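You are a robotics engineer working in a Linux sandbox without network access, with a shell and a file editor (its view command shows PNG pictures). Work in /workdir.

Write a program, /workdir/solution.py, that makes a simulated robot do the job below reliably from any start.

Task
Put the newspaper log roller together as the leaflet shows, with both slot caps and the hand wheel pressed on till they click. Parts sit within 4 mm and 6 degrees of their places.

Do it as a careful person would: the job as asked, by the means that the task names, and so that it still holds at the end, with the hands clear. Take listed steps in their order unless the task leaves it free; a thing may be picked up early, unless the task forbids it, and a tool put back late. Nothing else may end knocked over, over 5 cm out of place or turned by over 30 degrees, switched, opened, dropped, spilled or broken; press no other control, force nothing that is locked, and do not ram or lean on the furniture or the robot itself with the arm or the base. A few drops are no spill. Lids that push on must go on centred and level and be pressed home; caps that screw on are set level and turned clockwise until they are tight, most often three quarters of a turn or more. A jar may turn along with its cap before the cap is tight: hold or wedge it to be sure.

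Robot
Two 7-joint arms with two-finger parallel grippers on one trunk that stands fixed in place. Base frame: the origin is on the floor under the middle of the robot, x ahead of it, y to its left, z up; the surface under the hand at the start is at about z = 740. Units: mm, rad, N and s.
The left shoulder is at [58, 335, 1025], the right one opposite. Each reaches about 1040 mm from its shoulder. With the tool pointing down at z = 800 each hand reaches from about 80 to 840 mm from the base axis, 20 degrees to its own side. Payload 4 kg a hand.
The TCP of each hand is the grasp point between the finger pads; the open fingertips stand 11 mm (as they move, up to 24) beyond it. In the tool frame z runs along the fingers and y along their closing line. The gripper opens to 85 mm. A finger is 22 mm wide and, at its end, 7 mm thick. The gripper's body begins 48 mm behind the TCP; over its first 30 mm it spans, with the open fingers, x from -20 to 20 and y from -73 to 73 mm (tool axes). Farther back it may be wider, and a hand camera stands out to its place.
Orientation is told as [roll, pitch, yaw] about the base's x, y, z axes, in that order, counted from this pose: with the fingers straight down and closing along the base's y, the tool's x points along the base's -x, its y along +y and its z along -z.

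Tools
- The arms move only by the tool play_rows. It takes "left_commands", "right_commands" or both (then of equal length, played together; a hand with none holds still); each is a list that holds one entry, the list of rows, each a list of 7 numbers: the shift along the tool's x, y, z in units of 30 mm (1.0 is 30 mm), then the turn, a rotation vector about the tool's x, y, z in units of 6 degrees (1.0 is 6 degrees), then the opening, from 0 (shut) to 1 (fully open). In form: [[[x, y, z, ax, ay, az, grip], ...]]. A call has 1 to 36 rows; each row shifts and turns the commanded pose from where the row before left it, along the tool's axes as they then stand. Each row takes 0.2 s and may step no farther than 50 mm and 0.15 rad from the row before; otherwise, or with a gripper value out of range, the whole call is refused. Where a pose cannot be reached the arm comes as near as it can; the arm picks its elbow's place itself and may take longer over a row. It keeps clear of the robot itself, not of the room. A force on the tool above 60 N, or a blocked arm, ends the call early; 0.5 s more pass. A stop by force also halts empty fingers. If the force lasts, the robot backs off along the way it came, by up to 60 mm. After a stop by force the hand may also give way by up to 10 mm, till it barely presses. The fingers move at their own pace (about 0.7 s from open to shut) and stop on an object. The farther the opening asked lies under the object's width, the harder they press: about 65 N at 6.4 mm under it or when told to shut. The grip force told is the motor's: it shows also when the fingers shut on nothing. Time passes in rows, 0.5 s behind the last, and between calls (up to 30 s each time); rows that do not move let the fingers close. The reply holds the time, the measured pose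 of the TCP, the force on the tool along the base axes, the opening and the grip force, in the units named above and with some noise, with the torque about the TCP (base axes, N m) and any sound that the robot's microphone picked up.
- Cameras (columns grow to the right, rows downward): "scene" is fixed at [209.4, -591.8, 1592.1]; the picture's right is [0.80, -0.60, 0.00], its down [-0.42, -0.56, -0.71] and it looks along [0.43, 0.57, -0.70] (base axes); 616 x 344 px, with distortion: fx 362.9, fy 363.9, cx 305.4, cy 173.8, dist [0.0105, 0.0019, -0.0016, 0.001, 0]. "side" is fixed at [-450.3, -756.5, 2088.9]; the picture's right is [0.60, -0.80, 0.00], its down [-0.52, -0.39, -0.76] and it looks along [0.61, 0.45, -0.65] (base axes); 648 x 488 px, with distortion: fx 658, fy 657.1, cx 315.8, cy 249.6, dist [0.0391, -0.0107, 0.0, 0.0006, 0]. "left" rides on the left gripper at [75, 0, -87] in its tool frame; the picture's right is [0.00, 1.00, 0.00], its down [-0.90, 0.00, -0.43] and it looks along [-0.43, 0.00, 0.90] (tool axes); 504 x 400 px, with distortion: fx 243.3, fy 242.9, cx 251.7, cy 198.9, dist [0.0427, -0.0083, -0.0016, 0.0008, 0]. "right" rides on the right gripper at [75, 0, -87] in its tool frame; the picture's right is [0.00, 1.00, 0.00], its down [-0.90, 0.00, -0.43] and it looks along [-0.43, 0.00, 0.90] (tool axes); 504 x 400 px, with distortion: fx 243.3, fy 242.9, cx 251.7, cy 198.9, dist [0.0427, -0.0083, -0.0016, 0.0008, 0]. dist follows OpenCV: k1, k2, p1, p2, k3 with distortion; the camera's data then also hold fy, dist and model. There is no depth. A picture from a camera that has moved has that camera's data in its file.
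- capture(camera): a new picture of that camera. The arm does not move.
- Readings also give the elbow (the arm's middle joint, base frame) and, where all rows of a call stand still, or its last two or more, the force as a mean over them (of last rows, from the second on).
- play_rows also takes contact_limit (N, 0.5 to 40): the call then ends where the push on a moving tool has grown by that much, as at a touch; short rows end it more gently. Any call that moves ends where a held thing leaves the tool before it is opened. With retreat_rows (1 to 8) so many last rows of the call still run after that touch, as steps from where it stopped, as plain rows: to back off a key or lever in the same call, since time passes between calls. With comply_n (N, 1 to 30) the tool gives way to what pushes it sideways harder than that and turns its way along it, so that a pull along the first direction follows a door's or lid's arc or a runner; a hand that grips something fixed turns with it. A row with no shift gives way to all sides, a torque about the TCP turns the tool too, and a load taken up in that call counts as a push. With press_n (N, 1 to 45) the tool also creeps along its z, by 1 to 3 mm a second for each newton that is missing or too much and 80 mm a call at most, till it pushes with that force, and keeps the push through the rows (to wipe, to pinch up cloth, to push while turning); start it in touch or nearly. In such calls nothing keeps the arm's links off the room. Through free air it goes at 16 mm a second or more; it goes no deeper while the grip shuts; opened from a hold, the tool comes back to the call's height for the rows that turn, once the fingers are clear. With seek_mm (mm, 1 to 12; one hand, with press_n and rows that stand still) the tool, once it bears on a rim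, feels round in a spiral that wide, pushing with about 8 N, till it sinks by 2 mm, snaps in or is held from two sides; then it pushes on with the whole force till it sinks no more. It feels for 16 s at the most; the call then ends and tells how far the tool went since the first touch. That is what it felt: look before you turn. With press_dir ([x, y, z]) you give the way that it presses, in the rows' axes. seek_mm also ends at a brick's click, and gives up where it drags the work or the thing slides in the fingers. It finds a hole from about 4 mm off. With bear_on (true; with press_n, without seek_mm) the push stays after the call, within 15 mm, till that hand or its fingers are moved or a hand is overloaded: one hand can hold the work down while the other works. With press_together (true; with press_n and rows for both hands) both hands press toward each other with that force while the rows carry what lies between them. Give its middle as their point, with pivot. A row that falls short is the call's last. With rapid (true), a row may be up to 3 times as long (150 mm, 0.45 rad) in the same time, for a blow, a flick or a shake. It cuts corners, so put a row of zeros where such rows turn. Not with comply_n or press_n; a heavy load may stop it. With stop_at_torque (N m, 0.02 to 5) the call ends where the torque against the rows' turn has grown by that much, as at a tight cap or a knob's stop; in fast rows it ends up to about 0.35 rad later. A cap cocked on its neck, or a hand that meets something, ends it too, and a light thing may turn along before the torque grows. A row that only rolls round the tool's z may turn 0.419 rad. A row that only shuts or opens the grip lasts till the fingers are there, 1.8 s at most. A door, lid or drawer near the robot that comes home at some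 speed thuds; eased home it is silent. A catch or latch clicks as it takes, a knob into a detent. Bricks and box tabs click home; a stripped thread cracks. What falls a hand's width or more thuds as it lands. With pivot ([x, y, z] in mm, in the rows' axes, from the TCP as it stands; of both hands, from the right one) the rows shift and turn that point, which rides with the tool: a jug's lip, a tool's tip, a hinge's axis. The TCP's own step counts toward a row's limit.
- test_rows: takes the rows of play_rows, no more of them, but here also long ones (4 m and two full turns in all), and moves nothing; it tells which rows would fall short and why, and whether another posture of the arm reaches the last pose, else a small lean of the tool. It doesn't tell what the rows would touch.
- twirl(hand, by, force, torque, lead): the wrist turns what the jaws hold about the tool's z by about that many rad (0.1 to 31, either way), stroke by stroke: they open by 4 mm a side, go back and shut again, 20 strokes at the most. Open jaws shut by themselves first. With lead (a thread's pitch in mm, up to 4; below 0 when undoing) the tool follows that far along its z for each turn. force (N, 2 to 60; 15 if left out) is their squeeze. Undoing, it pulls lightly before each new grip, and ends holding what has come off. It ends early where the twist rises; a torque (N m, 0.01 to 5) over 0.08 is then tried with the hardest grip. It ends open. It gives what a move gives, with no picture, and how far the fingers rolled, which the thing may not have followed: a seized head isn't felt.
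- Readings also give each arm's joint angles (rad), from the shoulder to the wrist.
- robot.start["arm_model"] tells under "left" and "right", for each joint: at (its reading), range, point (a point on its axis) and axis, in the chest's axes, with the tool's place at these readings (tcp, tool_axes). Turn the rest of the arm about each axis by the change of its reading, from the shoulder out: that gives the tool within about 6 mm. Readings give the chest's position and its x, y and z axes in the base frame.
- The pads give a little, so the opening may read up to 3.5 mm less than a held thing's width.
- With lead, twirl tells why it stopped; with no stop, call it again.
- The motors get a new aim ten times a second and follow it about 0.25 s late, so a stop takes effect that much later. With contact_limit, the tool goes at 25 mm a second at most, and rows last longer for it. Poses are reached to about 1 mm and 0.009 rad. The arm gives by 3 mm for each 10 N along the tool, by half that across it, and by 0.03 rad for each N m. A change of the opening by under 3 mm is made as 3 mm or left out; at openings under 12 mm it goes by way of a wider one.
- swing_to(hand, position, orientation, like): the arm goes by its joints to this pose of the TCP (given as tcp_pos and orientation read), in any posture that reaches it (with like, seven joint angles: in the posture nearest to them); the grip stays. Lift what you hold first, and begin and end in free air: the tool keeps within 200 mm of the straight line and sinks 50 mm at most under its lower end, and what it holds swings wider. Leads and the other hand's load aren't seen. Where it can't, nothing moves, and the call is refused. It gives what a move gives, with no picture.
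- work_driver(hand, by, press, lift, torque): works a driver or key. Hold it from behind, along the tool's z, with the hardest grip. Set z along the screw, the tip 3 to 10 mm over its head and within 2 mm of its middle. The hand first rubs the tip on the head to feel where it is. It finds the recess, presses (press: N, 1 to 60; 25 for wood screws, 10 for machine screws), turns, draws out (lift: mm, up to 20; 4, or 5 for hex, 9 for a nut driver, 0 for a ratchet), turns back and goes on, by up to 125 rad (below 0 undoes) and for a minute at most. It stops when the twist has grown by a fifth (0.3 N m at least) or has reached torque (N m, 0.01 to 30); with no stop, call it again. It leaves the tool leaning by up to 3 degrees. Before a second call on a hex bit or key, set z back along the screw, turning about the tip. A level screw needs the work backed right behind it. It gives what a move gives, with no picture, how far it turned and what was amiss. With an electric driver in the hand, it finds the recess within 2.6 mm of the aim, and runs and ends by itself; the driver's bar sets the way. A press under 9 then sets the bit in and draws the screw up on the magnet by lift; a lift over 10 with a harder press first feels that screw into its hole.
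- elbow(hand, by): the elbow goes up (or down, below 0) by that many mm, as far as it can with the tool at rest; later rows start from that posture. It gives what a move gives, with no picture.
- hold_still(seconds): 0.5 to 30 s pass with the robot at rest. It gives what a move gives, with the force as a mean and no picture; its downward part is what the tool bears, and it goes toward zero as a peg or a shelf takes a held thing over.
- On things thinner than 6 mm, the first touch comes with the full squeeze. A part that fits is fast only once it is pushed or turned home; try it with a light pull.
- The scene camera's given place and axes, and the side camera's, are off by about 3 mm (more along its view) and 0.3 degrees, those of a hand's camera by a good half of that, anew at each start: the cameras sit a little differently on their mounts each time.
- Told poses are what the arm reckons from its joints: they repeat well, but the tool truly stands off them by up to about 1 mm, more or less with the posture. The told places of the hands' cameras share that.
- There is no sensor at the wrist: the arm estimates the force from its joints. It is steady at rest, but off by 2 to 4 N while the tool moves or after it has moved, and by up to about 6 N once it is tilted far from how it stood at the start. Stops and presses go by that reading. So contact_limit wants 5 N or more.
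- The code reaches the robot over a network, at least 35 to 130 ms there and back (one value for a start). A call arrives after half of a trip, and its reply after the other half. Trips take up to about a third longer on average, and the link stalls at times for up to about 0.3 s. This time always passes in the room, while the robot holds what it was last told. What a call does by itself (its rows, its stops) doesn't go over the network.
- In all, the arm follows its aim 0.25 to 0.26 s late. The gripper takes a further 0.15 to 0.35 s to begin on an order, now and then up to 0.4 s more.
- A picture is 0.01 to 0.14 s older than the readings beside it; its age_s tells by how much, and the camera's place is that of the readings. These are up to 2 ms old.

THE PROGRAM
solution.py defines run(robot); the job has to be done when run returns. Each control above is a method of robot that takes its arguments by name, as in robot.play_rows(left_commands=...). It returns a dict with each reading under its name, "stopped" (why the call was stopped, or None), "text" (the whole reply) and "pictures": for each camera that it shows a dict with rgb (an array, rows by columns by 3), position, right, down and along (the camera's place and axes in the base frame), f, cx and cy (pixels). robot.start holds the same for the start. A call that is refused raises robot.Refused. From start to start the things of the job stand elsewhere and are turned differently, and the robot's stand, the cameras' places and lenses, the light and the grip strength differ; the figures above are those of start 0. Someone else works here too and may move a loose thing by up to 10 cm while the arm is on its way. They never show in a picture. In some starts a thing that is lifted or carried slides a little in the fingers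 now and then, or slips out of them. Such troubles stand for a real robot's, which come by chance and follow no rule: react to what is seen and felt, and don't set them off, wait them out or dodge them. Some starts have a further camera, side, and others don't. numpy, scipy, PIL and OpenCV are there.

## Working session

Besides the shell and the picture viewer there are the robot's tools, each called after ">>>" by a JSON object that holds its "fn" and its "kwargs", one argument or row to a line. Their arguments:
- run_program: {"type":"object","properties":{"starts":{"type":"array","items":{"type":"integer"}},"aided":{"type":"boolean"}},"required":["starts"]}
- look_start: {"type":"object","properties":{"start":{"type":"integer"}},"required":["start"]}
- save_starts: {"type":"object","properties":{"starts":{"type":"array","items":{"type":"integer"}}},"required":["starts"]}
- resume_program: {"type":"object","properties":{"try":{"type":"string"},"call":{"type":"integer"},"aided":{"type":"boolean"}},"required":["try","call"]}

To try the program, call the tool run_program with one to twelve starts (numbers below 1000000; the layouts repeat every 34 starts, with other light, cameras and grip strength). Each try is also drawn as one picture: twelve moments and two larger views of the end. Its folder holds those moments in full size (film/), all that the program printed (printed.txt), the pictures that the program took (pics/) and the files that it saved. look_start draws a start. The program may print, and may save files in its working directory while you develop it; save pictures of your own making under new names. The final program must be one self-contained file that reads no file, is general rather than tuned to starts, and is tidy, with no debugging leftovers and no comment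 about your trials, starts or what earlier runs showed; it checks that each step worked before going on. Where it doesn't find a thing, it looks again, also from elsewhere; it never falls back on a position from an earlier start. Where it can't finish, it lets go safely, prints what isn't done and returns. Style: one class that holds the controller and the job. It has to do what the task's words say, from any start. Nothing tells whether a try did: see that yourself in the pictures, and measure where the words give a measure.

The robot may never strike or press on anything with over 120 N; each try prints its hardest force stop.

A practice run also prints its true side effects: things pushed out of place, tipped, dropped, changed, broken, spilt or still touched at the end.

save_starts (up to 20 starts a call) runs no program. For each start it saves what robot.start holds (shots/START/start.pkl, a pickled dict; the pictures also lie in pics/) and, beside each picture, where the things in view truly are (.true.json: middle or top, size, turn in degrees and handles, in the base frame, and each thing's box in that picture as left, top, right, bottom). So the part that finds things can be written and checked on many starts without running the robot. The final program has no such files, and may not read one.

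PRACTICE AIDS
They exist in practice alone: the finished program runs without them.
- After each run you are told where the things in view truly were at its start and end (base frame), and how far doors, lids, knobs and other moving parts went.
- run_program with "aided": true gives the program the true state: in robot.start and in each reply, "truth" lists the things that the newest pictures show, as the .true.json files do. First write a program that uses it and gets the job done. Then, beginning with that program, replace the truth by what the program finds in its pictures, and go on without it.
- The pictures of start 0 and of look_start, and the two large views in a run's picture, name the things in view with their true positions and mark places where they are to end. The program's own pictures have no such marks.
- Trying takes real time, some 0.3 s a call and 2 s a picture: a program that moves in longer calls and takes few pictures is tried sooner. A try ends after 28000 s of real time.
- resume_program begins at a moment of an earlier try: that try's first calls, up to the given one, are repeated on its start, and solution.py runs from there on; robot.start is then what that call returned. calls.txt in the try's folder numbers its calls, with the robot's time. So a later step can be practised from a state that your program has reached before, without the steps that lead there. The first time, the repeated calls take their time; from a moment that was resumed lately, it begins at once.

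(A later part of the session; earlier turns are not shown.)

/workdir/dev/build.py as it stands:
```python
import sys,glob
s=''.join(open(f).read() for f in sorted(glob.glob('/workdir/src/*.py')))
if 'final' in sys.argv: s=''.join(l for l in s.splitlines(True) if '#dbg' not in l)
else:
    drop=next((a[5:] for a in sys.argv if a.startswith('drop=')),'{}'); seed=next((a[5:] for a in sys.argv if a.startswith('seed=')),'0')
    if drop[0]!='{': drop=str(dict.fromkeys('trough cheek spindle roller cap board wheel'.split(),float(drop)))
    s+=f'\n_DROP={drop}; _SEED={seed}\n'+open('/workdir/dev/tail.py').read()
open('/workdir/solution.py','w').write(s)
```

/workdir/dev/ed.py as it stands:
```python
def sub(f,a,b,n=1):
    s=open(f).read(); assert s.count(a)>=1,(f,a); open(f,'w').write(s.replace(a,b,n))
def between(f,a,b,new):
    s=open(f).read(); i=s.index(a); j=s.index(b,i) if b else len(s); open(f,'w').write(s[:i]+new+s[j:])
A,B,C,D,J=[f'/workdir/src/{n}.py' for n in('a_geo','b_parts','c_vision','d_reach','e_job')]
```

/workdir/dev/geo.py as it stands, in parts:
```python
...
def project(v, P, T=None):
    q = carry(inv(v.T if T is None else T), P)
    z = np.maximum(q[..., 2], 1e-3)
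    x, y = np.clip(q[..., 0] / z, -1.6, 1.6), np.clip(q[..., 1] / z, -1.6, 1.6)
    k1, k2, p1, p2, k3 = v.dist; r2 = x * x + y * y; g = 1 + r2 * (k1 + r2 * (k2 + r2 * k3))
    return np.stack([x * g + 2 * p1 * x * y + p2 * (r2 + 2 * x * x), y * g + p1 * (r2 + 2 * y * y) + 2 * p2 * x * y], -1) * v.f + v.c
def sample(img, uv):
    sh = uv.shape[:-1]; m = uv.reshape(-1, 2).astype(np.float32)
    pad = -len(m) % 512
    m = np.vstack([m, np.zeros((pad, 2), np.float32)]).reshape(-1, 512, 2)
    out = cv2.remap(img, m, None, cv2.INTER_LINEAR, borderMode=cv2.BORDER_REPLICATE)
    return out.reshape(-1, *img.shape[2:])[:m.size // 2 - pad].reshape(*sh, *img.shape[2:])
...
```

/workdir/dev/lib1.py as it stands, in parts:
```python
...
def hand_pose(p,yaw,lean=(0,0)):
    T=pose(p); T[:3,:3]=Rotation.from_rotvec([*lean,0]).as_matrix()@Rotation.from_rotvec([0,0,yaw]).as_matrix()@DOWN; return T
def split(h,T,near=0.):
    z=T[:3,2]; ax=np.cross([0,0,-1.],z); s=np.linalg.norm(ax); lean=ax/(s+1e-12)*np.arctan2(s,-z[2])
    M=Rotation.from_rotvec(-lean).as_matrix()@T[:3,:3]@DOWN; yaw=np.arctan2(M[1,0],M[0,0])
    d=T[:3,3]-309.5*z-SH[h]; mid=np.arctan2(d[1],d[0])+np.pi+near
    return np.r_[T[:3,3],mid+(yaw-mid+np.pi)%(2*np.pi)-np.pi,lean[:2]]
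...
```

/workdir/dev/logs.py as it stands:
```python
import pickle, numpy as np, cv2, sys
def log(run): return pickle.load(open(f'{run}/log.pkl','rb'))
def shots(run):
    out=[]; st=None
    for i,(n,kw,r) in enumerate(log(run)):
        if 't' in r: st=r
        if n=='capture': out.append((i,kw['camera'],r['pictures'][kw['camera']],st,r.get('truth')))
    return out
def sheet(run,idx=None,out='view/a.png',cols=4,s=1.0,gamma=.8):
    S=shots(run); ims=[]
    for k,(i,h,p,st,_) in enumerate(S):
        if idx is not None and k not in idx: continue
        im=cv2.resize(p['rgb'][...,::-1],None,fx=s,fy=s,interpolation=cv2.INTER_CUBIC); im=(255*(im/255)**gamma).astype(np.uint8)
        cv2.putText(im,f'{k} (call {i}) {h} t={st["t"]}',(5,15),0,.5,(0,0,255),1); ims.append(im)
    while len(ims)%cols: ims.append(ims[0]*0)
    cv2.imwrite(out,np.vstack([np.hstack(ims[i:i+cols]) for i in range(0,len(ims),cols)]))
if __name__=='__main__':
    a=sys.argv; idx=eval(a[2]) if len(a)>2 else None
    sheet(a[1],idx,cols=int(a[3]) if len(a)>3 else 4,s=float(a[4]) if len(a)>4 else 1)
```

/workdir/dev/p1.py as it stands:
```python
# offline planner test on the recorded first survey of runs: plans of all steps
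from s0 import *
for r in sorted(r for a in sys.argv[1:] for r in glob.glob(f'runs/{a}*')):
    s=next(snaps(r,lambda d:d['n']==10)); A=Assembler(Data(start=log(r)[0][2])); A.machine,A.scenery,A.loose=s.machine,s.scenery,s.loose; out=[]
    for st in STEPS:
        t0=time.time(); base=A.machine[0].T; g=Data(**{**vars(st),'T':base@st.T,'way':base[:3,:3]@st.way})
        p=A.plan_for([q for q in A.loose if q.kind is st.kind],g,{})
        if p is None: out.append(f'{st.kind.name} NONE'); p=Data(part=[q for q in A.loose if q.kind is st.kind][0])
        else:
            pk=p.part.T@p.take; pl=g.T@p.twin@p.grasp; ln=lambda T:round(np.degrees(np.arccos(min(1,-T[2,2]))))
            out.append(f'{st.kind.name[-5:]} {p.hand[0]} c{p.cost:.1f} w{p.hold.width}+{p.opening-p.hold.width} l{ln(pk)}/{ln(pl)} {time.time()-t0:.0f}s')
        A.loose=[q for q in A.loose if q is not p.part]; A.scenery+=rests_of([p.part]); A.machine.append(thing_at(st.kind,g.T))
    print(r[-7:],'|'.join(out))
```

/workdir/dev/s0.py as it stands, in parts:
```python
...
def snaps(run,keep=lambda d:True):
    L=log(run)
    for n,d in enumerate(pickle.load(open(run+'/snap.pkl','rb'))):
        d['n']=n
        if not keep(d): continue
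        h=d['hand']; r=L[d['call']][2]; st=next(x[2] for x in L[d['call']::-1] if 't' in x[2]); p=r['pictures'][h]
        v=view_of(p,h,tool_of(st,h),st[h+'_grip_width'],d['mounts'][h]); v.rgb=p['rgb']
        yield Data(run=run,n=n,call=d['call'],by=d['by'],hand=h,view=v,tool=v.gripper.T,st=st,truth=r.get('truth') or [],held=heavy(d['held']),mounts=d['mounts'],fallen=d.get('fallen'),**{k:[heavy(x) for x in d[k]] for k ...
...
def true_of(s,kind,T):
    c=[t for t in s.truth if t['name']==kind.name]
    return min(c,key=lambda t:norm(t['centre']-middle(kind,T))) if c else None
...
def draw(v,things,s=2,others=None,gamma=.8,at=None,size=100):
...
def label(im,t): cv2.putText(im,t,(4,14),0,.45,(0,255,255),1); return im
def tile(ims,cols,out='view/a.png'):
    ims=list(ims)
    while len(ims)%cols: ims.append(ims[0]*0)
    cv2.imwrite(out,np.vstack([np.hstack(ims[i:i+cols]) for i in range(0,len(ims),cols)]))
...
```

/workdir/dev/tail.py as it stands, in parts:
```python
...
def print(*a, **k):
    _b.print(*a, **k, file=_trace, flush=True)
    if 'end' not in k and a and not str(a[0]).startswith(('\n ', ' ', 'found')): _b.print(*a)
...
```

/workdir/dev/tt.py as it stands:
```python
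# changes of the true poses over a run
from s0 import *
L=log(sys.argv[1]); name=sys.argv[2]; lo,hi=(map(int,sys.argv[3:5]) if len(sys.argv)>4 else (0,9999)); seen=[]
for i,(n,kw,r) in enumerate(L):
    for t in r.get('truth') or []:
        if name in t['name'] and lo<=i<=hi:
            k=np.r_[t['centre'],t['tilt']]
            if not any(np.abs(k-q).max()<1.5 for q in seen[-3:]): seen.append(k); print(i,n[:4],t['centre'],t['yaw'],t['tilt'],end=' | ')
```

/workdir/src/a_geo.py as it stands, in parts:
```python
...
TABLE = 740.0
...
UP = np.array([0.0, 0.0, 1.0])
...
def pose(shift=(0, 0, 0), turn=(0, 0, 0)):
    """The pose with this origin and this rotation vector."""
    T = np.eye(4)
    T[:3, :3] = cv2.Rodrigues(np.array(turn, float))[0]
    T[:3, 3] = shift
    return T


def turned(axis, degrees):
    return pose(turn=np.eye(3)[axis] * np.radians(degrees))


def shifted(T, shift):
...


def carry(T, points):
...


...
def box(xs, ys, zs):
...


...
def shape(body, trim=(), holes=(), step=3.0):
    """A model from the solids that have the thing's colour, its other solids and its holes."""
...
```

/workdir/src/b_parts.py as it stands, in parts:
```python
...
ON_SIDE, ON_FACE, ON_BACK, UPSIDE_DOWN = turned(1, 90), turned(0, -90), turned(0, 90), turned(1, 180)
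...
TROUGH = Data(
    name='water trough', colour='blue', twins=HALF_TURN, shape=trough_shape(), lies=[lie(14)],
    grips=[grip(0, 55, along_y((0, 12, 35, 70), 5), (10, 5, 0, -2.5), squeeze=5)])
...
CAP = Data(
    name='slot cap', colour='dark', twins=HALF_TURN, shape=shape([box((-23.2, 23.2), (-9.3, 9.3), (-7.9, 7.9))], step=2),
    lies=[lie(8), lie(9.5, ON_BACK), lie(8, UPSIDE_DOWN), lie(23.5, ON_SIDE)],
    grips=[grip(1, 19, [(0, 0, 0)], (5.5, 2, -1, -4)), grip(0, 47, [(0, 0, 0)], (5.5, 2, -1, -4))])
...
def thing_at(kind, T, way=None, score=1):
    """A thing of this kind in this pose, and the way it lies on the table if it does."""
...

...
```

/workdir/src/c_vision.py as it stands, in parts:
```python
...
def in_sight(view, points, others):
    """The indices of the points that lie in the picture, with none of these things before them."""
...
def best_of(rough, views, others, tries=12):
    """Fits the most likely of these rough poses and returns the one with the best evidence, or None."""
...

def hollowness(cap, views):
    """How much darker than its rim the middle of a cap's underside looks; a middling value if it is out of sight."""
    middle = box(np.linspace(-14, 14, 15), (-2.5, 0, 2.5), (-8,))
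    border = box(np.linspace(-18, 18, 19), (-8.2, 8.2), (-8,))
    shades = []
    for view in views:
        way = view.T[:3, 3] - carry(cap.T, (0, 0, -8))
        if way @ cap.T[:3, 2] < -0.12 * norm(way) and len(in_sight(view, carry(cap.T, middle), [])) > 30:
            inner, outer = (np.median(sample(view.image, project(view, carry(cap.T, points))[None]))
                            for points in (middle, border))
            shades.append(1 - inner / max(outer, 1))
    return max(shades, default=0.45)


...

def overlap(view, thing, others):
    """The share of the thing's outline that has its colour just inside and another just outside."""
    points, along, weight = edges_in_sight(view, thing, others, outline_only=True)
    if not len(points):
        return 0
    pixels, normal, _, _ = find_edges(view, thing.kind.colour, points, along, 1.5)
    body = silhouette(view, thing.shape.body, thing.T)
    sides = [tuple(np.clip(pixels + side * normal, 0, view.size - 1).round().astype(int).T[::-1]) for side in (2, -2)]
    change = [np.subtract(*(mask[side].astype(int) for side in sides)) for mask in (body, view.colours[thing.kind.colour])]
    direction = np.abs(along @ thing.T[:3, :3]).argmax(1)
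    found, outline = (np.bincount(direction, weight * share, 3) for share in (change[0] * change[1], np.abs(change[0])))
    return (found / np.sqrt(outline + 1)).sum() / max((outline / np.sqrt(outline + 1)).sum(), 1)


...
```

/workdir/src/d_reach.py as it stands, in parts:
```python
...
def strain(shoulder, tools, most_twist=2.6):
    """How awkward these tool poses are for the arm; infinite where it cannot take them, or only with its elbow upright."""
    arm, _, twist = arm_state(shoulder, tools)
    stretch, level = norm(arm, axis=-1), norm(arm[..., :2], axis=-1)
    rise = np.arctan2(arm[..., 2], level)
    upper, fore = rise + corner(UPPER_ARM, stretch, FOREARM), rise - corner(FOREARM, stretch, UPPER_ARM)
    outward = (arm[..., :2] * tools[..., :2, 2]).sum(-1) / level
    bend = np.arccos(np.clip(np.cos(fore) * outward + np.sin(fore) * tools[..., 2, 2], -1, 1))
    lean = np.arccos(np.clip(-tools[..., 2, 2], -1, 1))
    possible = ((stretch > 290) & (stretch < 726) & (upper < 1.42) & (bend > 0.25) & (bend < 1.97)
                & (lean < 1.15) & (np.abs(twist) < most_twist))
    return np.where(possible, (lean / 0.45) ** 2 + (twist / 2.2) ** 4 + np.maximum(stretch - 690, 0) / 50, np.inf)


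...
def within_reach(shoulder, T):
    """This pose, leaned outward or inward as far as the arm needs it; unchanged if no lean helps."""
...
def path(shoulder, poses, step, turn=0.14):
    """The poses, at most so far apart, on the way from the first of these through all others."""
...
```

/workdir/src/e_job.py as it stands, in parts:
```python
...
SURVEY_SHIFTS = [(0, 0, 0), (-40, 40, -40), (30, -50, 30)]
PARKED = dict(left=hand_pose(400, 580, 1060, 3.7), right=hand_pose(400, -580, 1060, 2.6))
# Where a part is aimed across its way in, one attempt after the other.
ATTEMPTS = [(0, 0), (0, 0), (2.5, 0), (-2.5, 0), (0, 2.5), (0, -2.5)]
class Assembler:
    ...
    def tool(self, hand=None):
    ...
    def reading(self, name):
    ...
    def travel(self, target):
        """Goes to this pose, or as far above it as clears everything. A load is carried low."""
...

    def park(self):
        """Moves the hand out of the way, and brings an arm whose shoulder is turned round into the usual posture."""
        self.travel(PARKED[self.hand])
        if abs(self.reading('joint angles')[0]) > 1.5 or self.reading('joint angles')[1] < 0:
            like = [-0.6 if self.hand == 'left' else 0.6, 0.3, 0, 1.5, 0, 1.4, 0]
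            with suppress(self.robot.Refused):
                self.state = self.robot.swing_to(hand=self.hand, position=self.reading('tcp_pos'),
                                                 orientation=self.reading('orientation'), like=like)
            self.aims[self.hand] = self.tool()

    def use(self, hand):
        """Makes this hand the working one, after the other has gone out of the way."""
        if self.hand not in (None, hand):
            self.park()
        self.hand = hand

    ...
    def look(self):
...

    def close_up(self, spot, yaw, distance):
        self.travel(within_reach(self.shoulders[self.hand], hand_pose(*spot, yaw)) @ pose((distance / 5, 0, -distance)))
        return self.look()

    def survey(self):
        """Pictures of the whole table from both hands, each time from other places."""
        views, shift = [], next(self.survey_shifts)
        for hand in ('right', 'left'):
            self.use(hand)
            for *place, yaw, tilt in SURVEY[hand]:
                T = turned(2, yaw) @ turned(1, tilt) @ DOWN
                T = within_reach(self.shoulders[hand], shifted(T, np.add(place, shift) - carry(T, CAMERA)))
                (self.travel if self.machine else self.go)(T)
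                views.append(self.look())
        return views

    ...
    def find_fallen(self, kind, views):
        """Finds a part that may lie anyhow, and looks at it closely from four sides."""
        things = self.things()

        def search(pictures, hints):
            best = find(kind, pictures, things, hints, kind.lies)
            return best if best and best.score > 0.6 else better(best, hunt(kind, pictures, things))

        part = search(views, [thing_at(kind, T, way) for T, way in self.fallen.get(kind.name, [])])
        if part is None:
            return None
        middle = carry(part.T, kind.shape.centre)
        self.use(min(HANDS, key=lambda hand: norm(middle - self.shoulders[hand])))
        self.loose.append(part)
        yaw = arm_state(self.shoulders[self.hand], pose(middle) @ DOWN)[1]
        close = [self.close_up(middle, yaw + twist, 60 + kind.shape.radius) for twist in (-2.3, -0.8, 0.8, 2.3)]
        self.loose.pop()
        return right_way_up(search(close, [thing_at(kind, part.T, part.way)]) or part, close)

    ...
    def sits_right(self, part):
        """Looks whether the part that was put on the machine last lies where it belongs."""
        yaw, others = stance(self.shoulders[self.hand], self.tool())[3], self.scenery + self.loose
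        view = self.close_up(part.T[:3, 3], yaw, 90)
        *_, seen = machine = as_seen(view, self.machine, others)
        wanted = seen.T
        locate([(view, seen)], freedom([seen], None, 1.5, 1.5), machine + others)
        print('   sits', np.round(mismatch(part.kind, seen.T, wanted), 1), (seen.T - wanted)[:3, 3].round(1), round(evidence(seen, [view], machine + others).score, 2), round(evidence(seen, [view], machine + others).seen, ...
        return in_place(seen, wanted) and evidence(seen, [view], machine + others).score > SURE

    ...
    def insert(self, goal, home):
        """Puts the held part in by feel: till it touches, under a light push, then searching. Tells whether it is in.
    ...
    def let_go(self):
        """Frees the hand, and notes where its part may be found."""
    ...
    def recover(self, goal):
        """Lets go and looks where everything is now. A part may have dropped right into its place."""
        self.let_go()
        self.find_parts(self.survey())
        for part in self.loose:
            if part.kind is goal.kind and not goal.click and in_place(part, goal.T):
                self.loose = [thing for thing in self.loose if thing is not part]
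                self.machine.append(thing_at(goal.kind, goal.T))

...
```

```bash
cd /workdir; python3 dev/tt.py runs/024_start22 cap 215 745 | fold -w 220; echo; grep -a "^found" runs/024_start22/trace.txt | sed 's/.*board[^)]*)//' ; python3 - <<'E'
import sys; sys.path.insert(0,'dev')
from s0 import *
L=log('runs/024_start22')
for i in list(range(536,548))+list(range(570,583)):
    n,kw,x=L[i]
    if 't' in x:
        print(i,n,list(kw)[0][:5],np.array(x['left_tcp_pos']),np.round(x['left_orientation'],2).tolist(),np.round(x['left_joint angles'],2).tolist(),x['stopped'], [l[50:220] for l in x['text'].split('\n') if 'reach' in l or 'short' in l])
E
```

```text
215 play [640.0, -112.0, 876.0] 90.0 0 | 215 play [510.0, 425.0, 748.0] 166.0 0 | 226 play [508.0, 425.0, 748.0] 166.0 0 | 227 play [509.0, 425.0, 773.0] 166.0 0 | 228 play [640.0, -112.0, 876.0] 90.0 0 | 228 play [536.0
, 397.0, 748.0] 158.0 0 | 271 play [535.0, 397.0, 773.0] 158.0 0 | 272 play [541.0, 420.0, 804.0] -180.0 90 | 273 capt [640.0, -112.0, 876.0] 90.0 0 | 274 play [540.0, 421.0, 780.0] -180.0 90 | 277 play [540.0, 422.0, 76
3.0] -180.0 90 | 289 play [539.0, 422.0, 789.0] 180.0 90 | 290 play [640.0, -112.0, 876.0] 90.0 0 | 290 play [628.0, 322.0, 749.0] 76.0 90 | 333 play [627.0, 322.0, 775.0] 178.0 90 | 334 play [642.0, 112.0, 920.0] -72.0 
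90 | 335 capt [640.0, -112.0, 876.0] 90.0 0 | 336 play [640.0, 111.0, 895.0] 29.0 90 | 338 play [640.0, 111.0, 897.0] 18.0 90 | 339 play [640.0, 111.0, 887.0] 23.0 90 | 340 play [640.0, -113.0, 876.0] 90.0 1 | 342 play [
638.0, 111.0, 909.0] -50.0 90 | 343 play [642.0, 113.0, 920.0] 84.0 90 | 345 play [640.0, 112.0, 895.0] 90.0 75 | 346 capt [640.0, -112.0, 876.0] 90.0 0 | 350 play [640.0, 111.0, 888.0] 90.0 75 | 351 play [640.0, 109.0, 
888.0] 90.0 76 | 352 play [640.0, -114.0, 876.0] 90.0 1 | 352 play [645.0, 114.0, 889.0] 89.0 76 | 353 play [640.0, -112.0, 876.0] 90.0 0 | 353 play [646.0, 115.0, 912.0] 89.0 76 | 354 play [645.0, 114.0, 919.0] 91.0 76 
| 356 play [644.0, 111.0, 896.0] 90.0 85 | 357 capt [640.0, -112.0, 876.0] 90.0 0 | 359 play [645.0, 111.0, 888.0] 90.0 85 | 362 play [643.0, 111.0, 909.0] 89.0 85 | 363 play [638.0, 112.0, 920.0] 94.0 85 | 364 capt [640
.0, -112.0, 876.0] 90.0 0 | 365 play [636.0, 110.0, 894.0] 95.0 86 | 367 play [638.0, 111.0, 895.0] 90.0 85 | 369 play [638.0, 109.0, 895.0] 90.0 76 | 370 capt [640.0, -112.0, 876.0] 90.0 0 | 371 play [638.0, 109.0, 896.
0] 88.0 87 | 372 play [638.0, 109.0, 887.0] 89.0 87 | 375 play [637.0, 109.0, 908.0] 94.0 87 | 376 play [640.0, -112.0, 876.0] 90.0 0 | 376 play [642.0, 115.0, 920.0] 95.0 87 | 378 play [641.0, 113.0, 895.0] 92.0 86 | 38
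0 play [640.0, 113.0, 894.0] 91.0 76 | 381 capt [640.0, -112.0, 876.0] 90.0 0 | 385 play [641.0, 113.0, 889.0] 91.0 76 | 387 play [640.0, -115.0, 876.0] 90.0 1 | 387 play [645.0, 116.0, 889.0] 90.0 77 | 388 play [640.0, 
-112.0, 876.0] 90.0 0 | 388 play [645.0, 116.0, 911.0] 90.0 77 | 389 play [642.0, 110.0, 920.0] 90.0 77 | 391 play [641.0, 107.0, 897.0] -93.0 97 | 392 capt [640.0, -112.0, 876.0] 90.0 0 | 393 play [641.0, 104.0, 901.0] 
94.0 88 | 395 play [640.0, 107.0, 895.0] 92.0 76 | 397 play [640.0, 107.0, 896.0] 100.0 87 | 398 play [640.0, -112.0, 876.0] 90.0 0 | 398 play [641.0, 107.0, 887.0] 91.0 87 | 401 play [642.0, 108.0, 908.0] 92.0 87 | 402 
play [625.0, 432.0, 787.0] -99.0 88 | 403 play [640.0, -112.0, 876.0] 90.0 0 | 403 play [625.0, 322.0, 787.0] -102.0 87 | 404 play [627.0, 322.0, 750.0] -103.0 87 | 405 play [627.0, 322.0, 749.0] 77.0 90 | 406 play [640.
0, -112.0, 876.0] 90.0 0 | 447 play [626.0, 322.0, 775.0] -10.0 90 | 448 play [636.0, 186.0, 749.0] -140.0 90 | 490 play [636.0, 188.0, 749.0] -93.0 91 | 491 play [640.0, -112.0, 876.0] 90.0 0 | 491 play [636.0, 188.0, 7
74.0] -96.0 91 | 492 play [439.0, 162.0, 805.0] 61.0 90 | 493 play [440.0, 140.0, 805.0] 61.0 90 | 494 capt [640.0, -112.0, 876.0] 90.0 0 | 495 play [439.0, 135.0, 783.0] 61.0 90 | 497 play [439.0, 137.0, 781.0] 61.0 90 
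| 502 play [439.0, 136.0, 763.0] 61.0 90 | 503 play [640.0, -112.0, 876.0] 90.0 0 | 515 play [438.0, 137.0, 788.0] 61.0 90 | 516 play [511.0, 208.0, 748.0] -53.0 180 | 
, ('t cap', [511.0, 427.0, 748.0], 0, 0.92), ('t cap', [511.0, 91.0, 748.0], 0, 0.76)]
, ('t cap', [511.0, 426.0, 748.0], 0, 0.93), ('t cap', [511.0, 92.0, 748.0], 0, 0.78), ('indle', [550.0, -236.0, 759.0], 0, 0.51)]
, ('t cap', [536.0, 396.0, 748.0], 0, 1.0)]
, ('t cap', [628.0, 321.0, 748.0], 0, 0.72)]
, ('t cap', [626.0, 321.0, 748.0], 0, 0.64)]
, ('t cap', [636.0, 186.0, 748.0], 0, 1.0)]
537 play_rows left_ [ 725.4  429.6 1044.1] [0.0, 0.31, -3.14] [-0.55, 0.87, -1.07, 0.91, -2.33, -1.37, 2.91] None []
538 elbow hand [ 725.4  429.5 1044.2] [0.0, 0.31, -3.14] [-0.47, 0.78, -0.77, 0.92, -2.6, -1.29, 3.02] None ['rm can: row 1']
540 play_rows left_ [ 714.2  169.4 1038.5] [-0.0, 0.49, 3.14] [-0.09, 0.69, -0.8, 1.2, -2.34, -1.06, 2.39] None []
541 elbow hand [ 713.6  170.1 1038.4] [0.0, 0.49, 3.14] [0.2, 0.58, -0.18, 1.22, -2.83, -0.91, 2.67] None ['rm can: row 1']
543 play_rows left_ [ 514.2  110.5 1048.8] [-0.0, 0.21, 3.14] [0.13, 0.4, -0.57, 1.44, -2.78, -1.21, 2.39] None []
545 play_rows left_ [ 606.5  143.4 1048.8] [0.01, 0.19, 2.18] [-0.15, 1.28, -2.18, 1.1, -1.57, -2.05, 3.06] None ['rm can: row 10 (row 10: joint 6, 7 at its end (1 is at the shoulder); short by 4.0 mm and 0.035 rad)']
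546 play_rows left_ [ 606.5  143.1 1048.5] [0.01, 0.19, 2.18] [-0.14, 1.28, -2.18, 1.1, -1.57, -2.05, 3.06] None []
547 play_rows left_ [ 606.5  143.1 1048.5] [0.01, 0.19, 2.18] [-0.14, 1.28, -2.18, 1.1, -1.57, -2.05, 3.06] None []
570 play_rows left_ [ 474.2  149.2 1009.6] [-0.0, 0.22, -3.14] [0.04, 0.3, -0.58, 1.7, -2.81, -1.03, 2.41] None []
572 play_rows left_ [ 576.4  186.7 1008.4] [0.01, 0.19, 2.08] [-0.28, 1.38, -2.22, 1.34, -1.63, -2.05, 3.06] None ['rm can: row 11 (row 11: joint 6, 7 at its end (1 is at the shoulder); short by 5.0 mm and 0.052 rad)']
573 play_rows left_ [ 576.3  186.3 1008.3] [0.01, 0.19, 2.08] [-0.28, 1.37, -2.22, 1.34, -1.63, -2.05, 3.06] None []
574 play_rows left_ [ 576.3  186.3 1008.4] [0.01, 0.19, 2.08] [-0.28, 1.37, -2.22, 1.34, -1.63, -2.05, 3.06] None []
575 play_rows left_ [ 574.   185.9 1025.2] [0.01, 0.19, 2.09] [-0.28, 1.34, -2.22, 1.31, -1.65, -2.06, 3.06] None ['rm can: row 1 (row 1: joint 6, 7 at its end (1 is at the shoulder); short by 9.0 mm and 0.0 rad)']
576 play_rows left_ [ 574.1  186.1 1024.8] [0.01, 0.19, 2.09] [-0.28, 1.34, -2.22, 1.31, -1.65, -2.06, 3.06] None []
577 play_rows left_ [ 574.1  186.1 1024.8] [0.01, 0.19, 2.09] [-0.28, 1.34, -2.22, 1.31, -1.65, -2.06, 3.06] None []
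578 play_rows left_ [ 573.3  185.5 1036.5] [0.0, 0.2, 2.09] [-0.28, 1.31, -2.21, 1.3, -1.67, -2.05, 3.06] None ['rm can: row 1 (row 1: joint 6, 7 at its end (1 is at the shoulder); short by 24.0 mm and 0.0 rad)']
579 play_rows left_ [ 573.1  185.2 1036.4] [0.0, 0.2, 2.09] [-0.28, 1.31, -2.21, 1.3, -1.67, -2.05, 3.06] None []
580 play_rows left_ [ 573.1  185.2 1036.4] [0.0, 0.2, 2.09] [-0.28, 1.31, -2.21, 1.3, -1.67, -2.05, 3.06] None []
581 play_rows left_ [ 570.6  183.9 1047.5] [0.0, 0.2, 2.1] [-0.28, 1.29, -2.22, 1.28, -1.69, -2.06, 3.05] None ['rm can: row 1 (row 1: joint 6, 7 at its end (1 is at the shoulder); short by 12.0 mm and 0.0 rad)']
582 play_rows left_ [ 571.1  184.4 1047.2] [0.0, 0.2, 2.1] [-0.28, 1.29, -2.22, 1.28, -1.69, -2.06, 3.05] None []
```

```bash
cd /workdir; cat > dev/c1.py <<'E'
# close-ups of fallen caps
from s0 import *
ims=[]
for r in sys.argv[1:]:
  for s in snaps(r,lambda d:d['by']=='close_up' and d['loose'] and d['loose'][-1].get('kind')=='slot cap' and 'slot cap' in (d.get('fallen') or {})):
    p=s.loose[-1]; t=true_of(s,CAP,p.T)
    if t is None: continue
    im=draw(s.view,[],s=3,gamma=.5,at=p.T[:3,3],size=55)
    ims.append(label(im,f"{s.call} z{t['centre'][2]:.0f} tilt{t['tilt']}"))
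print(len(ims)); tile(ims[:20],4)
E
python3 dev/c1.py runs/024_start22
```

```text
16
```

View /workdir/view/a.png

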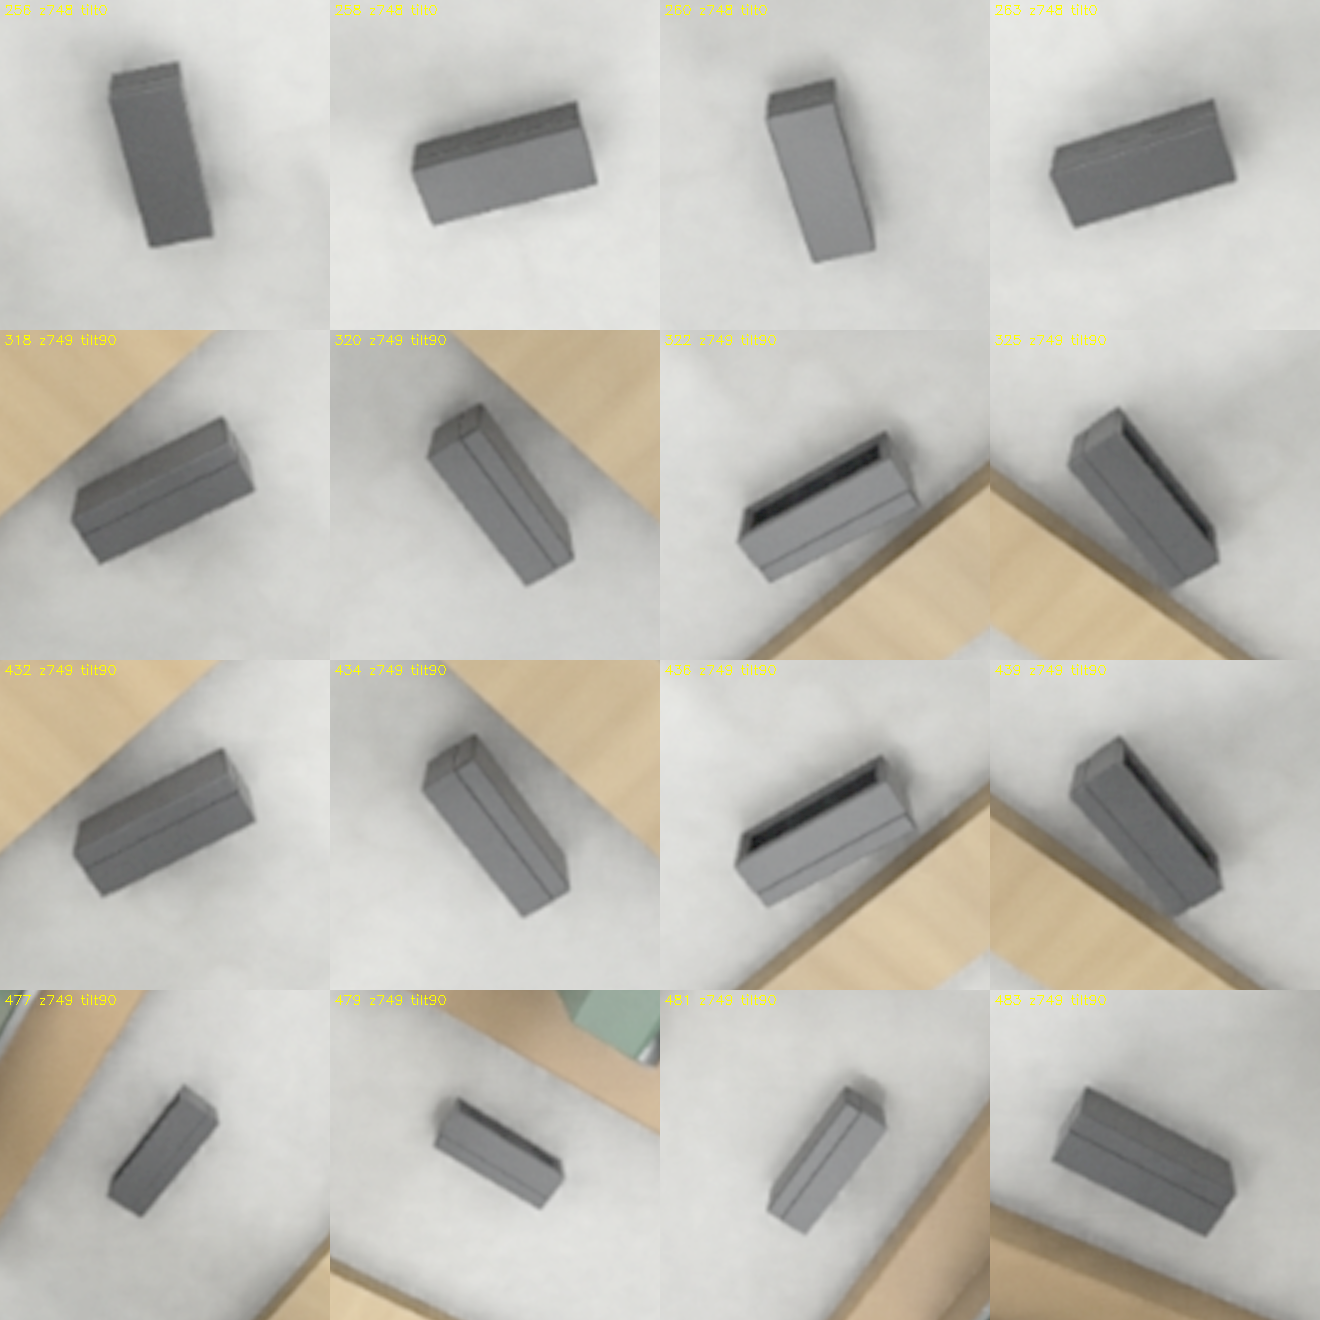

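```bash
cd /workdir; cat > dev/c2.py <<'E'
# shades of the four long faces of fallen caps
from s0 import *
def shade(T,views):
    middle=box(np.linspace(-15,15,16),np.linspace(-5,5,7),(-8.5,)); out=[]
    for view in views:
        way=view.T[:3,3]-carry(T,(0,0,-8))
        if way@T[:3,2]<-0.12*norm(way):
            inner=sample(view.image,project(view,carry(T,middle))[None]).mean(2); whole=sample(view.image,project(view,carry(T,CAP.shape.core))[None]).mean(2)
            out.append(f'{-way@T[:3,2]/norm(way):.2f}:{np.percentile(inner,20):.0f}/{np.median(whole):.0f}/{np.percentile(whole,80):.0f}')
    return out
for r in sys.argv[1:]:
  S=list(snaps(r,lambda d:d['by']=='close_up' and d['loose'] and d['loose'][-1].get('kind')=='slot cap' and 'slot cap' in (d.get('fallen') or {})))
  for i in range(0,len(S),4):
    s=S[i]; p=s.loose[-1]; t=true_of(s,CAP,p.T); V=[q.view for q in S[i:i+4]]
    p=best_of([p],V,s.machine)
    print(s.call,t['centre'],t['tilt'],round(p.score,2))
    for a in range(0,360,90): print('   ',a,shade(p.T@turned(0,a),V))
E
python3 dev/c2.py runs/024_start22; python3 - <<'E'
import sys; sys.path.insert(0,'dev')
from s0 import *
L=log('runs/024_start22'); last=1
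for i,(n,kw,x) in enumerate(L):
    if 't' in x and 485<i<535 and (n!='play_rows' or 'left_commands' in kw):
        print(i,n[:4],np.array(x['left_tcp_pos']),np.round(x['left_orientation'],2).tolist(),np.round(x['left_joint angles'],2).tolist())
E
```

```text
256 [536.0, 397.0, 748.0] 0 0.69
    0 []
    90 ['0.41:47/49/52']
    180 ['0.88:43/45/48', '0.87:72/72/75', '0.87:90/92/95', '0.87:47/49/52']
    270 ['0.42:36/73/75']
318 [628.0, 322.0, 749.0] 90 0.72
    0 []
    90 ['0.37:37/46/51', '0.22:60/72/78']
    180 ['0.88:43/45/50', '0.87:72/74/79', '0.87:90/85/95', '0.87:47/48/50']
    270 ['0.37:11/90/95', '0.25:17/48/50']
432 [627.0, 322.0, 749.0] 90 0.64
    0 []
    90 ['0.37:38/46/52', '0.23:59/72/79']
    180 ['0.87:44/46/51', '0.87:73/74/79', '0.87:87/92/97', '0.87:48/48/50']
    270 ['0.37:11/92/97', '0.25:18/48/50']
477 [636.0, 186.0, 749.0] 90 0.62
    0 []
    90 ['0.18:70/95/98', '0.38:44/48/52']
    180 ['0.94:49/53/59', '0.93:73/73/78', '0.92:91/94/98', '0.87:47/48/54']
    270 ['0.17:35/53/58', '0.27:31/73/79']
487 play [616.9 186.1 768.8] [-0.0, 0.73, 3.08] [0.73, 0.9, 0.52, 2.12, 0.21, -0.5, -0.68]
489 play [616.3 189.  769.8] [-0.0, 0.73, 3.08] [0.73, 0.89, 0.53, 2.12, 0.21, -0.5, -0.68]
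490 play [616.3 188.9 769.8] [-0.0, 0.73, 3.08] [0.73, 0.89, 0.53, 2.12, 0.21, -0.5, -0.68]
491 play [616.7 189.  794.5] [-0.0, 0.73, 3.09] [0.72, 0.82, 0.53, 2.13, 0.23, -0.44, -0.67]
492 play [429.  144.1 824.8] [-0.01, -0.84, 1.06] [1.15, 0.84, 0.25, 1.82, 0.68, 1.02, 0.62]
493 play [429.7 122.2 824.3] [0.0, -0.84, 1.05] [1.16, 0.86, 0.23, 1.74, 0.65, 1.07, 0.65]
495 play [428.3 117.  802.1] [-0.01, -0.83, 1.06] [1.16, 0.91, 0.23, 1.74, 0.65, 1.03, 0.61]
497 play [428.9 119.7 800. ] [-0.01, -0.83, 1.06] [1.16, 0.91, 0.23, 1.74, 0.65, 1.03, 0.61]
499 play [429.6 117.6 802.3] [-0.01, -0.83, 1.06] [1.16, 0.91, 0.23, 1.74, 0.65, 1.03, 0.61]
501 play [428.5 119.2 799.6] [-0.01, -0.83, 1.06] [1.16, 0.92, 0.23, 1.74, 0.65, 1.03, 0.61]
502 play [428.6 118.2 782.8] [-0.01, -0.84, 1.06] [1.16, 0.96, 0.23, 1.73, 0.66, 1.01, 0.58]
503 play [428.7 118.3 782.8] [-0.01, -0.84, 1.06] [1.16, 0.96, 0.23, 1.73, 0.66, 1.01, 0.58]
504 play [428.9 118.1 808.2] [-0.01, -0.84, 1.06] [1.16, 0.9, 0.22, 1.74, 0.66, 1.05, 0.61]
505 play [429.  118.5 853.4] [-0.01, -0.84, 1.06] [1.15, 0.8, 0.22, 1.74, 0.65, 1.13, 0.67]
506 play [429.2 118.7 853. ] [-0.01, -0.84, 1.06] [1.15, 0.8, 0.22, 1.74, 0.65, 1.12, 0.67]
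507 play [446.9 153.  852.3] [-0.0, -0.84, -2.09] [0.12, 0.84, 0.26, 1.66, -0.84, 1.4, -0.45]
508 play [447.1 152.1 845.1] [-0.0, -0.84, -2.09] [0.12, 0.85, 0.26, 1.66, -0.85, 1.39, -0.44]
509 play [447.1 152.1 845.2] [-0.0, -0.84, -2.09] [0.12, 0.85, 0.26, 1.66, -0.85, 1.39, -0.44]
511 play [445.9 153.  775.1] [-0.0, -0.84, -2.08] [0.09, 0.99, 0.23, 1.67, -0.9, 1.28, -0.34]
513 play [446.8 152.8 776.4] [-0.0, -0.84, -2.08] [0.1, 0.99, 0.23, 1.66, -0.9, 1.28, -0.35]
514 play [446.8 152.9 776.4] [-0.0, -0.84, -2.08] [0.1, 0.99, 0.23, 1.66, -0.9, 1.28, -0.35]
515 play [446.6 152.5 801.3] [-0.0, -0.84, -2.08] [0.1, 0.94, 0.24, 1.67, -0.88, 1.31, -0.38]
516 play [507.2 234.2 826.8] [-0.03, 0.63, 3.13] [0.92, 0.65, 0.76, 2.4, -2.68, 0.4, 2.26]
517 play [506.8 234.1 826.8] [-0.03, 0.63, 3.13] [0.92, 0.65, 0.77, 2.4, -2.68, 0.41, 2.26]
518 play [508.  234.1 852.2] [-0.03, 0.63, 3.13] [0.94, 0.56, 0.78, 2.39, -2.63, 0.3, 2.25]
519 play [507.1 234.5 897.3] [-0.03, 0.63, 3.13] [0.96, 0.39, 0.76, 2.34, -2.56, 0.1, 2.22]
520 play [507.4 234.2 897.5] [-0.03, 0.63, 3.13] [0.96, 0.39, 0.77, 2.34, -2.56, 0.1, 2.22]
521 play [ 400.6  579.8 1059.6] [-0.0, -0.0, -2.58] [-1.26, 0.41, -0.94, 1.47, -2.81, -1.43, 2.9]
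522 elbo [ 400.5  579.5 1059.6] [-0.0, -0.0, -2.58] [-1.19, 0.38, -0.82, 1.47, -2.86, -1.41, 2.95]
534 play [ 505.1  429.7 1049.4] [-0.0, 0.21, 3.14] [-1.13, 0.61, -1.48, 1.6, -2.45, -1.3, 2.75]
```

```bash
cd /workdir; python3 - <<'E'
import sys; sys.path.insert(0,'dev')
from ed import *
between(C,"def hollowness","def overlap",'''def underside_shade(T, views):
    """How bright the middle of the underside of a cap in this pose is, against its skin; middling if out of sight."""
    def shades(view, points):
        return sample(view.image, project(view, carry(T, points))[None]).mean(2)

    middle = box(np.linspace(-15, 15, 16), np.linspace(-5, 5, 7), (-8,))
    facing = [view for view in views for way in [view.T[:3, 3] - carry(T, (0, 0, -8))]
              if way @ T[:3, 2] < -0.12 * norm(way) and len(in_sight(view, carry(T, middle), [])) > 80]
    skin = min(np.median(shades(view, CAP.shape.core)) for view in views)
    return min((np.percentile(shades(view, middle), 10) / skin for view in facing), default=0.6)


def settled(kind, T):
    """A thing of this kind that lies on the bare table in about this pose."""
    way = max((way for way in kind.lies if not way.rest),
              key=lambda way: max((way.T @ twin)[2, :3] @ T[2, :3] for twin in kind.twins))
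    return thing_at(kind, shifted(T, UP * (TABLE + way.T[2, 3] - T[2, 3])), way)


def right_way_up(part, views, others):
    """Settles where the open side of a cap or of the trough is, which their outlines do not tell."""
    if part.kind is TROUGH and part.T[2, 2] < 0:
        return thing_at(TROUGH, part.T @ UPSIDE_DOWN, part.way)
    if part.kind is not CAP:
        return part
    rolled = [part.T @ turned(0, angle) for angle in range(0, 360, 90)]
    caps = [best_of([settled(CAP, T) if part.way else thing_at(CAP, T)], views, others) for T in rolled]
    return min(caps, key=lambda cap: underside_shade(cap.T, views))


''')
sub(J,"or part, close)","or part, close, things)")
sub(D,"""    bend = np.arccos(np.clip(np.cos(fore) * outward + np.sin(fore) * tools[..., 2, 2], -1, 1))
""","""    onward = np.cos(fore) * outward + np.sin(fore) * tools[..., 2, 2]
    inward = np.sin(fore) * outward - np.cos(fore) * tools[..., 2, 2]
""")
sub(D,"(bend > 0.25) & (bend < 1.97)","(inward > 0.15) & (onward > -0.39)")
sub(D,'''infinite where it cannot take them, or only with its elbow upright."""''','''infinite where it cannot take them in its usual posture."""''')
sub(J,"PARKED = dict(left=hand_pose(400, 580, 1060, 3.7), right=hand_pose(400, -580, 1060, 2.6))\n","")
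between(J,"    def park(self","    def use(self",'''    def park(self):
        """Moves the hand out of the way, and brings an arm that has turned a joint round into its usual posture."""
        side = np.sign(self.shoulders[self.hand][1])
        place, yaw, usual = [400, side * 580, 1060], -side * 2.6, [-side * 0.6, 0.3, 0, 1.5, 0, 1.4, 0]
        with suppress(RuntimeError):
            self.travel(hand_pose(*place, yaw))
        if np.abs(np.subtract(self.reading('joint angles'), usual)).max() > 1.2 and self.tool()[2, 3] > TABLE + 200:
            with suppress(self.robot.Refused):
                self.state = self.robot.swing_to(hand=self.hand, position=place, orientation=[0, 0, yaw], like=usual)
            self.aims[self.hand] = self.tool()
        if norm(self.tool()[:3, 3] - place) > 100:
            raise RuntimeError(f'the {self.hand} hand is stuck')

''')
sub(J,"""        self.let_go()
        self.find_parts""","""        self.let_go()
        self.park()
        self.find_parts""")
sub(J,"side = np.sign(self.shoulders[self.hand][1])","side = 1 if self.hand == 'left' else -1")
E
cat > dev/c2.py <<'E'
# attitude of fallen caps
from s0 import *
for r in sorted(r for a in sys.argv[1:] for r in glob.glob(f'runs/{a}*')):
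  S=list(snaps(r,lambda d:d['by']=='close_up' and d['loose'] and d['loose'][-1].get('kind')=='slot cap' and 'slot cap' in (d.get('fallen') or {})))
  for i in range(0,len(S)-3,4):
    s=S[i]; p=s.loose[-1]; t=true_of(s,CAP,p.T); V=[q.view for q in S[i:i+4]]
    p=best_of([p],V,s.machine); caps=[best_of([settled(CAP,p.T@turned(0,a)) if p.way else thing_at(CAP,p.T@turned(0,a))],V,s.machine) for a in range(0,360,90)]
    q=right_way_up(p,V,s.machine)
    print(r[5:],s.call,t['centre'],t['tilt'],'->',q.T[:3,3],round(np.degrees(np.arccos(q.T[2,2]))),[f'{underside_shade(c.T,V):.2f}/{c.score:.2f}' for c in caps])
E
python3 dev/c2.py 024_start22 023_start32 023_start27; python3 dev/p1.py 023 2>&1 | cut -c1-330
```

```text
023_start32 166 [730.0, 173.0, 748.0] 0 -> [730.5 175.2 748. ] 0 ['0.60/0.72', '1.05/0.51', '0.96/0.62', '0.76/0.51']
024_start22 256 [536.0, 397.0, 748.0] 0 -> [535.8 396.  748. ] 0 ['0.60/0.69', '1.01/0.39', '0.93/0.58', '0.82/0.39']
024_start22 318 [628.0, 322.0, 749.0] 90 -> [627.6 321.4 749.5] 90 ['0.60/0.72', '0.81/0.72', '0.90/0.61', '0.21/0.72']
024_start22 432 [627.0, 322.0, 749.0] 90 -> [626.5 321.1 749.5] 90 ['0.60/0.67', '0.82/0.58', '0.92/0.57', '0.21/0.58']
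024_start22 477 [636.0, 186.0, 749.0] 90 -> [635.5 184.8 748. ] 0 ['0.60/0.68', '0.89/0.57', '0.94/0.57', '0.62/0.56']
start24 rough l c3.4 w55+26 l0/0 0s|cheek l c5.4 w12+26 l12/12 0s|cheek l c2.9 w12+26 l0/0 0s|indle r c3.9 w22+26 l0/0 0s|oller r c3.9 w32+26 l6/6 0s|t cap l c6.0 w19+26 l12/12 0s|t cap l c5.7 w19+26 l18/18 0s|board l c6.9 w36+26 l0/0 0s|wheel r c2.9 w52+26 l0/0 0s
start26 rough l c3.1 w55+26 l12/12 0s|cheek l c5.5 w12+26 l12/12 0s|cheek l c3.0 w12+26 l0/0 0s|indle r c3.5 w22+26 l0/0 0s|oller r c3.6 w32+26 l6/6 0s|t cap l c5.2 w19+26 l12/12 0s|t cap l c2.2 w19+26 l0/0 0s|board l c5.7 w36+26 l0/0 0s|wheel r c2.9 w52+26 l0/0 0s
start27 rough l c2.9 w55+26 l0/0 0s|cheek l c5.2 w12+26 l12/12 0s|cheek l c3.1 w12+26 l6/6 0s|indle r c5.0 w22+26 l0/15 0s|oller r c4.6 w32+26 l12/19 0s|t cap l c6.9 w19+26 l12/12 0s|t cap l c10.0 w19+26 l30/30 0s|board l c6.6 w36+26 l0/0 0s|wheel r c3.2 w52+26 l6/6 0s
start28 rough r c3.0 w55+26 l0/0 0s|cheek r c6.3 w12+26 l24/24 0s|cheek l c2.8 w12+26 l6/6 0s|indle r c3.7 w22+26 l0/0 0s|oller r c3.9 w32+26 l6/6 0s|t cap r c7.0 w19+26 l12/12 0s|t cap l c9.3 w47+26 l30/30 0s|board l c7.2 w36+26 l6/6 0s|wheel r c3.0 w52+26 l0/0 0s
start29 rough l c2.8 w55+26 l0/0 0s|cheek l c5.5 w12+26 l12/12 0s|cheek l c3.1 w12+26 l0/0 0s|indle r c3.5 w22+26 l0/0 0s|oller r c3.5 w32+26 l6/6 0s|t cap l c6.8 w19+26 l18/18 0s|t cap l c3.3 w19+26 l0/0 0s|board l c4.2 w36+26 l6/6 0s|wheel r c3.0 w52+26 l0/0 0s
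start31 rough r c2.9 w55+26 l12/12 0s|cheek l c7.4 w12+26 l24/24 0s|cheek l c3.4 w12+26 l6/6 0s|indle r c3.9 w22+26 l0/15 0s|oller r c3.8 w32+26 l0/15 0s|t cap r c2.1 w19+18 l0/0 0s|t cap l c5.7 w19+26 l12/12 0s|board l c7.0 w36+26 l6/6 0s|wheel r c3.2 w52+26 l0/0 0s
start32 rough l c2.7 w55+26 l0/0 0s|cheek l c5.8 w12+26 l12/12 0s|cheek l c3.4 w12+26 l0/0 0s|indle r c3.6 w22+26 l0/0 0s|oller r c3.7 w32+26 l6/6 0s|t cap l c5.2 w19+26 l12/12 0s|t cap l c2.9 w19+26 l0/0 0s|board l c5.0 w36+26 l0/0 0s|wheel r c3.2 w52+26 l0/0 0s
start33 rough l c4.9 w55+26 l13/12 0s|cheek l c5.2 w12+26 l12/12 0s|cheek l c2.7 w12+26 l0/0 0s|indle r c3.7 w22+26 l0/0 0s|oller r c3.7 w32+26 l6/6 1s|t cap r c2.5 w19+26 l0/0 0s|t cap l c3.3 w19+26 l0/0 0s|board l c4.1 w36+26 l0/0 0s|wheel r c3.2 w52+26 l0/0 0s
```

```bash
cd /workdir; python3 - <<'E'
import sys; sys.path.insert(0,'dev')
from ed import *
sub(C,"default=0.6)","default=0.63)")
between(J,"    def close_up","    def survey",'''    def close_up(self, spot, yaw, distance, aside):
        self.travel(within_reach(self.shoulders[self.hand], hand_pose(*spot, yaw)) @ pose((aside, 0, -distance)))
        return self.look()

''')
sub(J,"""        close = [self.close_up(middle, yaw + twist, 60 + kind.shape.radius) for twist in (-2.3, -0.8, 0.8, 2.3)]
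""","""        close = [self.close_up(middle, yaw + twist, 60 + kind.shape.radius, max(100 - kind.shape.radius, 30))
                 for twist in (-2.3, -0.8, 0.8, 2.3)]
""")
sub(J,"self.close_up(part.T[:3, 3], yaw, 90)","self.close_up(part.T[:3, 3], yaw, 90, 18)")
E
cat dev/dr.py; python3 dev/build.py drop=0.5 seed=1
```

```text
# after each trouble: where the part truly lay, and what was found
from s0 import *
import re
for r in sorted((r for a in sys.argv[1:] for r in glob.glob(f'runs/{a}*')),key=lambda r:(r[:8],int(r.split('start')[1]))):
    L=log(r); T=open(r+'/trace.txt').read().split('\n'); last=None; print(r[5:])
    for i,l in enumerate(T):
        if not l.startswith(' TROUBLE'): continue
        why=T[i-1][-70:].replace('; looking again',''); call=int(l.split()[-1]); name=next((k for k in KINDS if k in why),None)
        if why==last and 'left the' not in why and 'home' not in why: continue
        last=why; tr={tuple(t['centre']):t for _,_,x in L[call+6:call+34] for t in x.get('truth') or [] if t['name']==name}
        f=next((x for x in T[i:] if x.startswith('found')),'found []'); found=[x for x in eval(f[6:]) if name and x[0]==name[-5:]]
        print('  ',call,why,'| true',[(*map(int,t['centre']),int(t['yaw']),t['tilt']) for t in tr.values()],'| found',[(*map(int,x[1]),x[2],x[3]) for x in found])
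```

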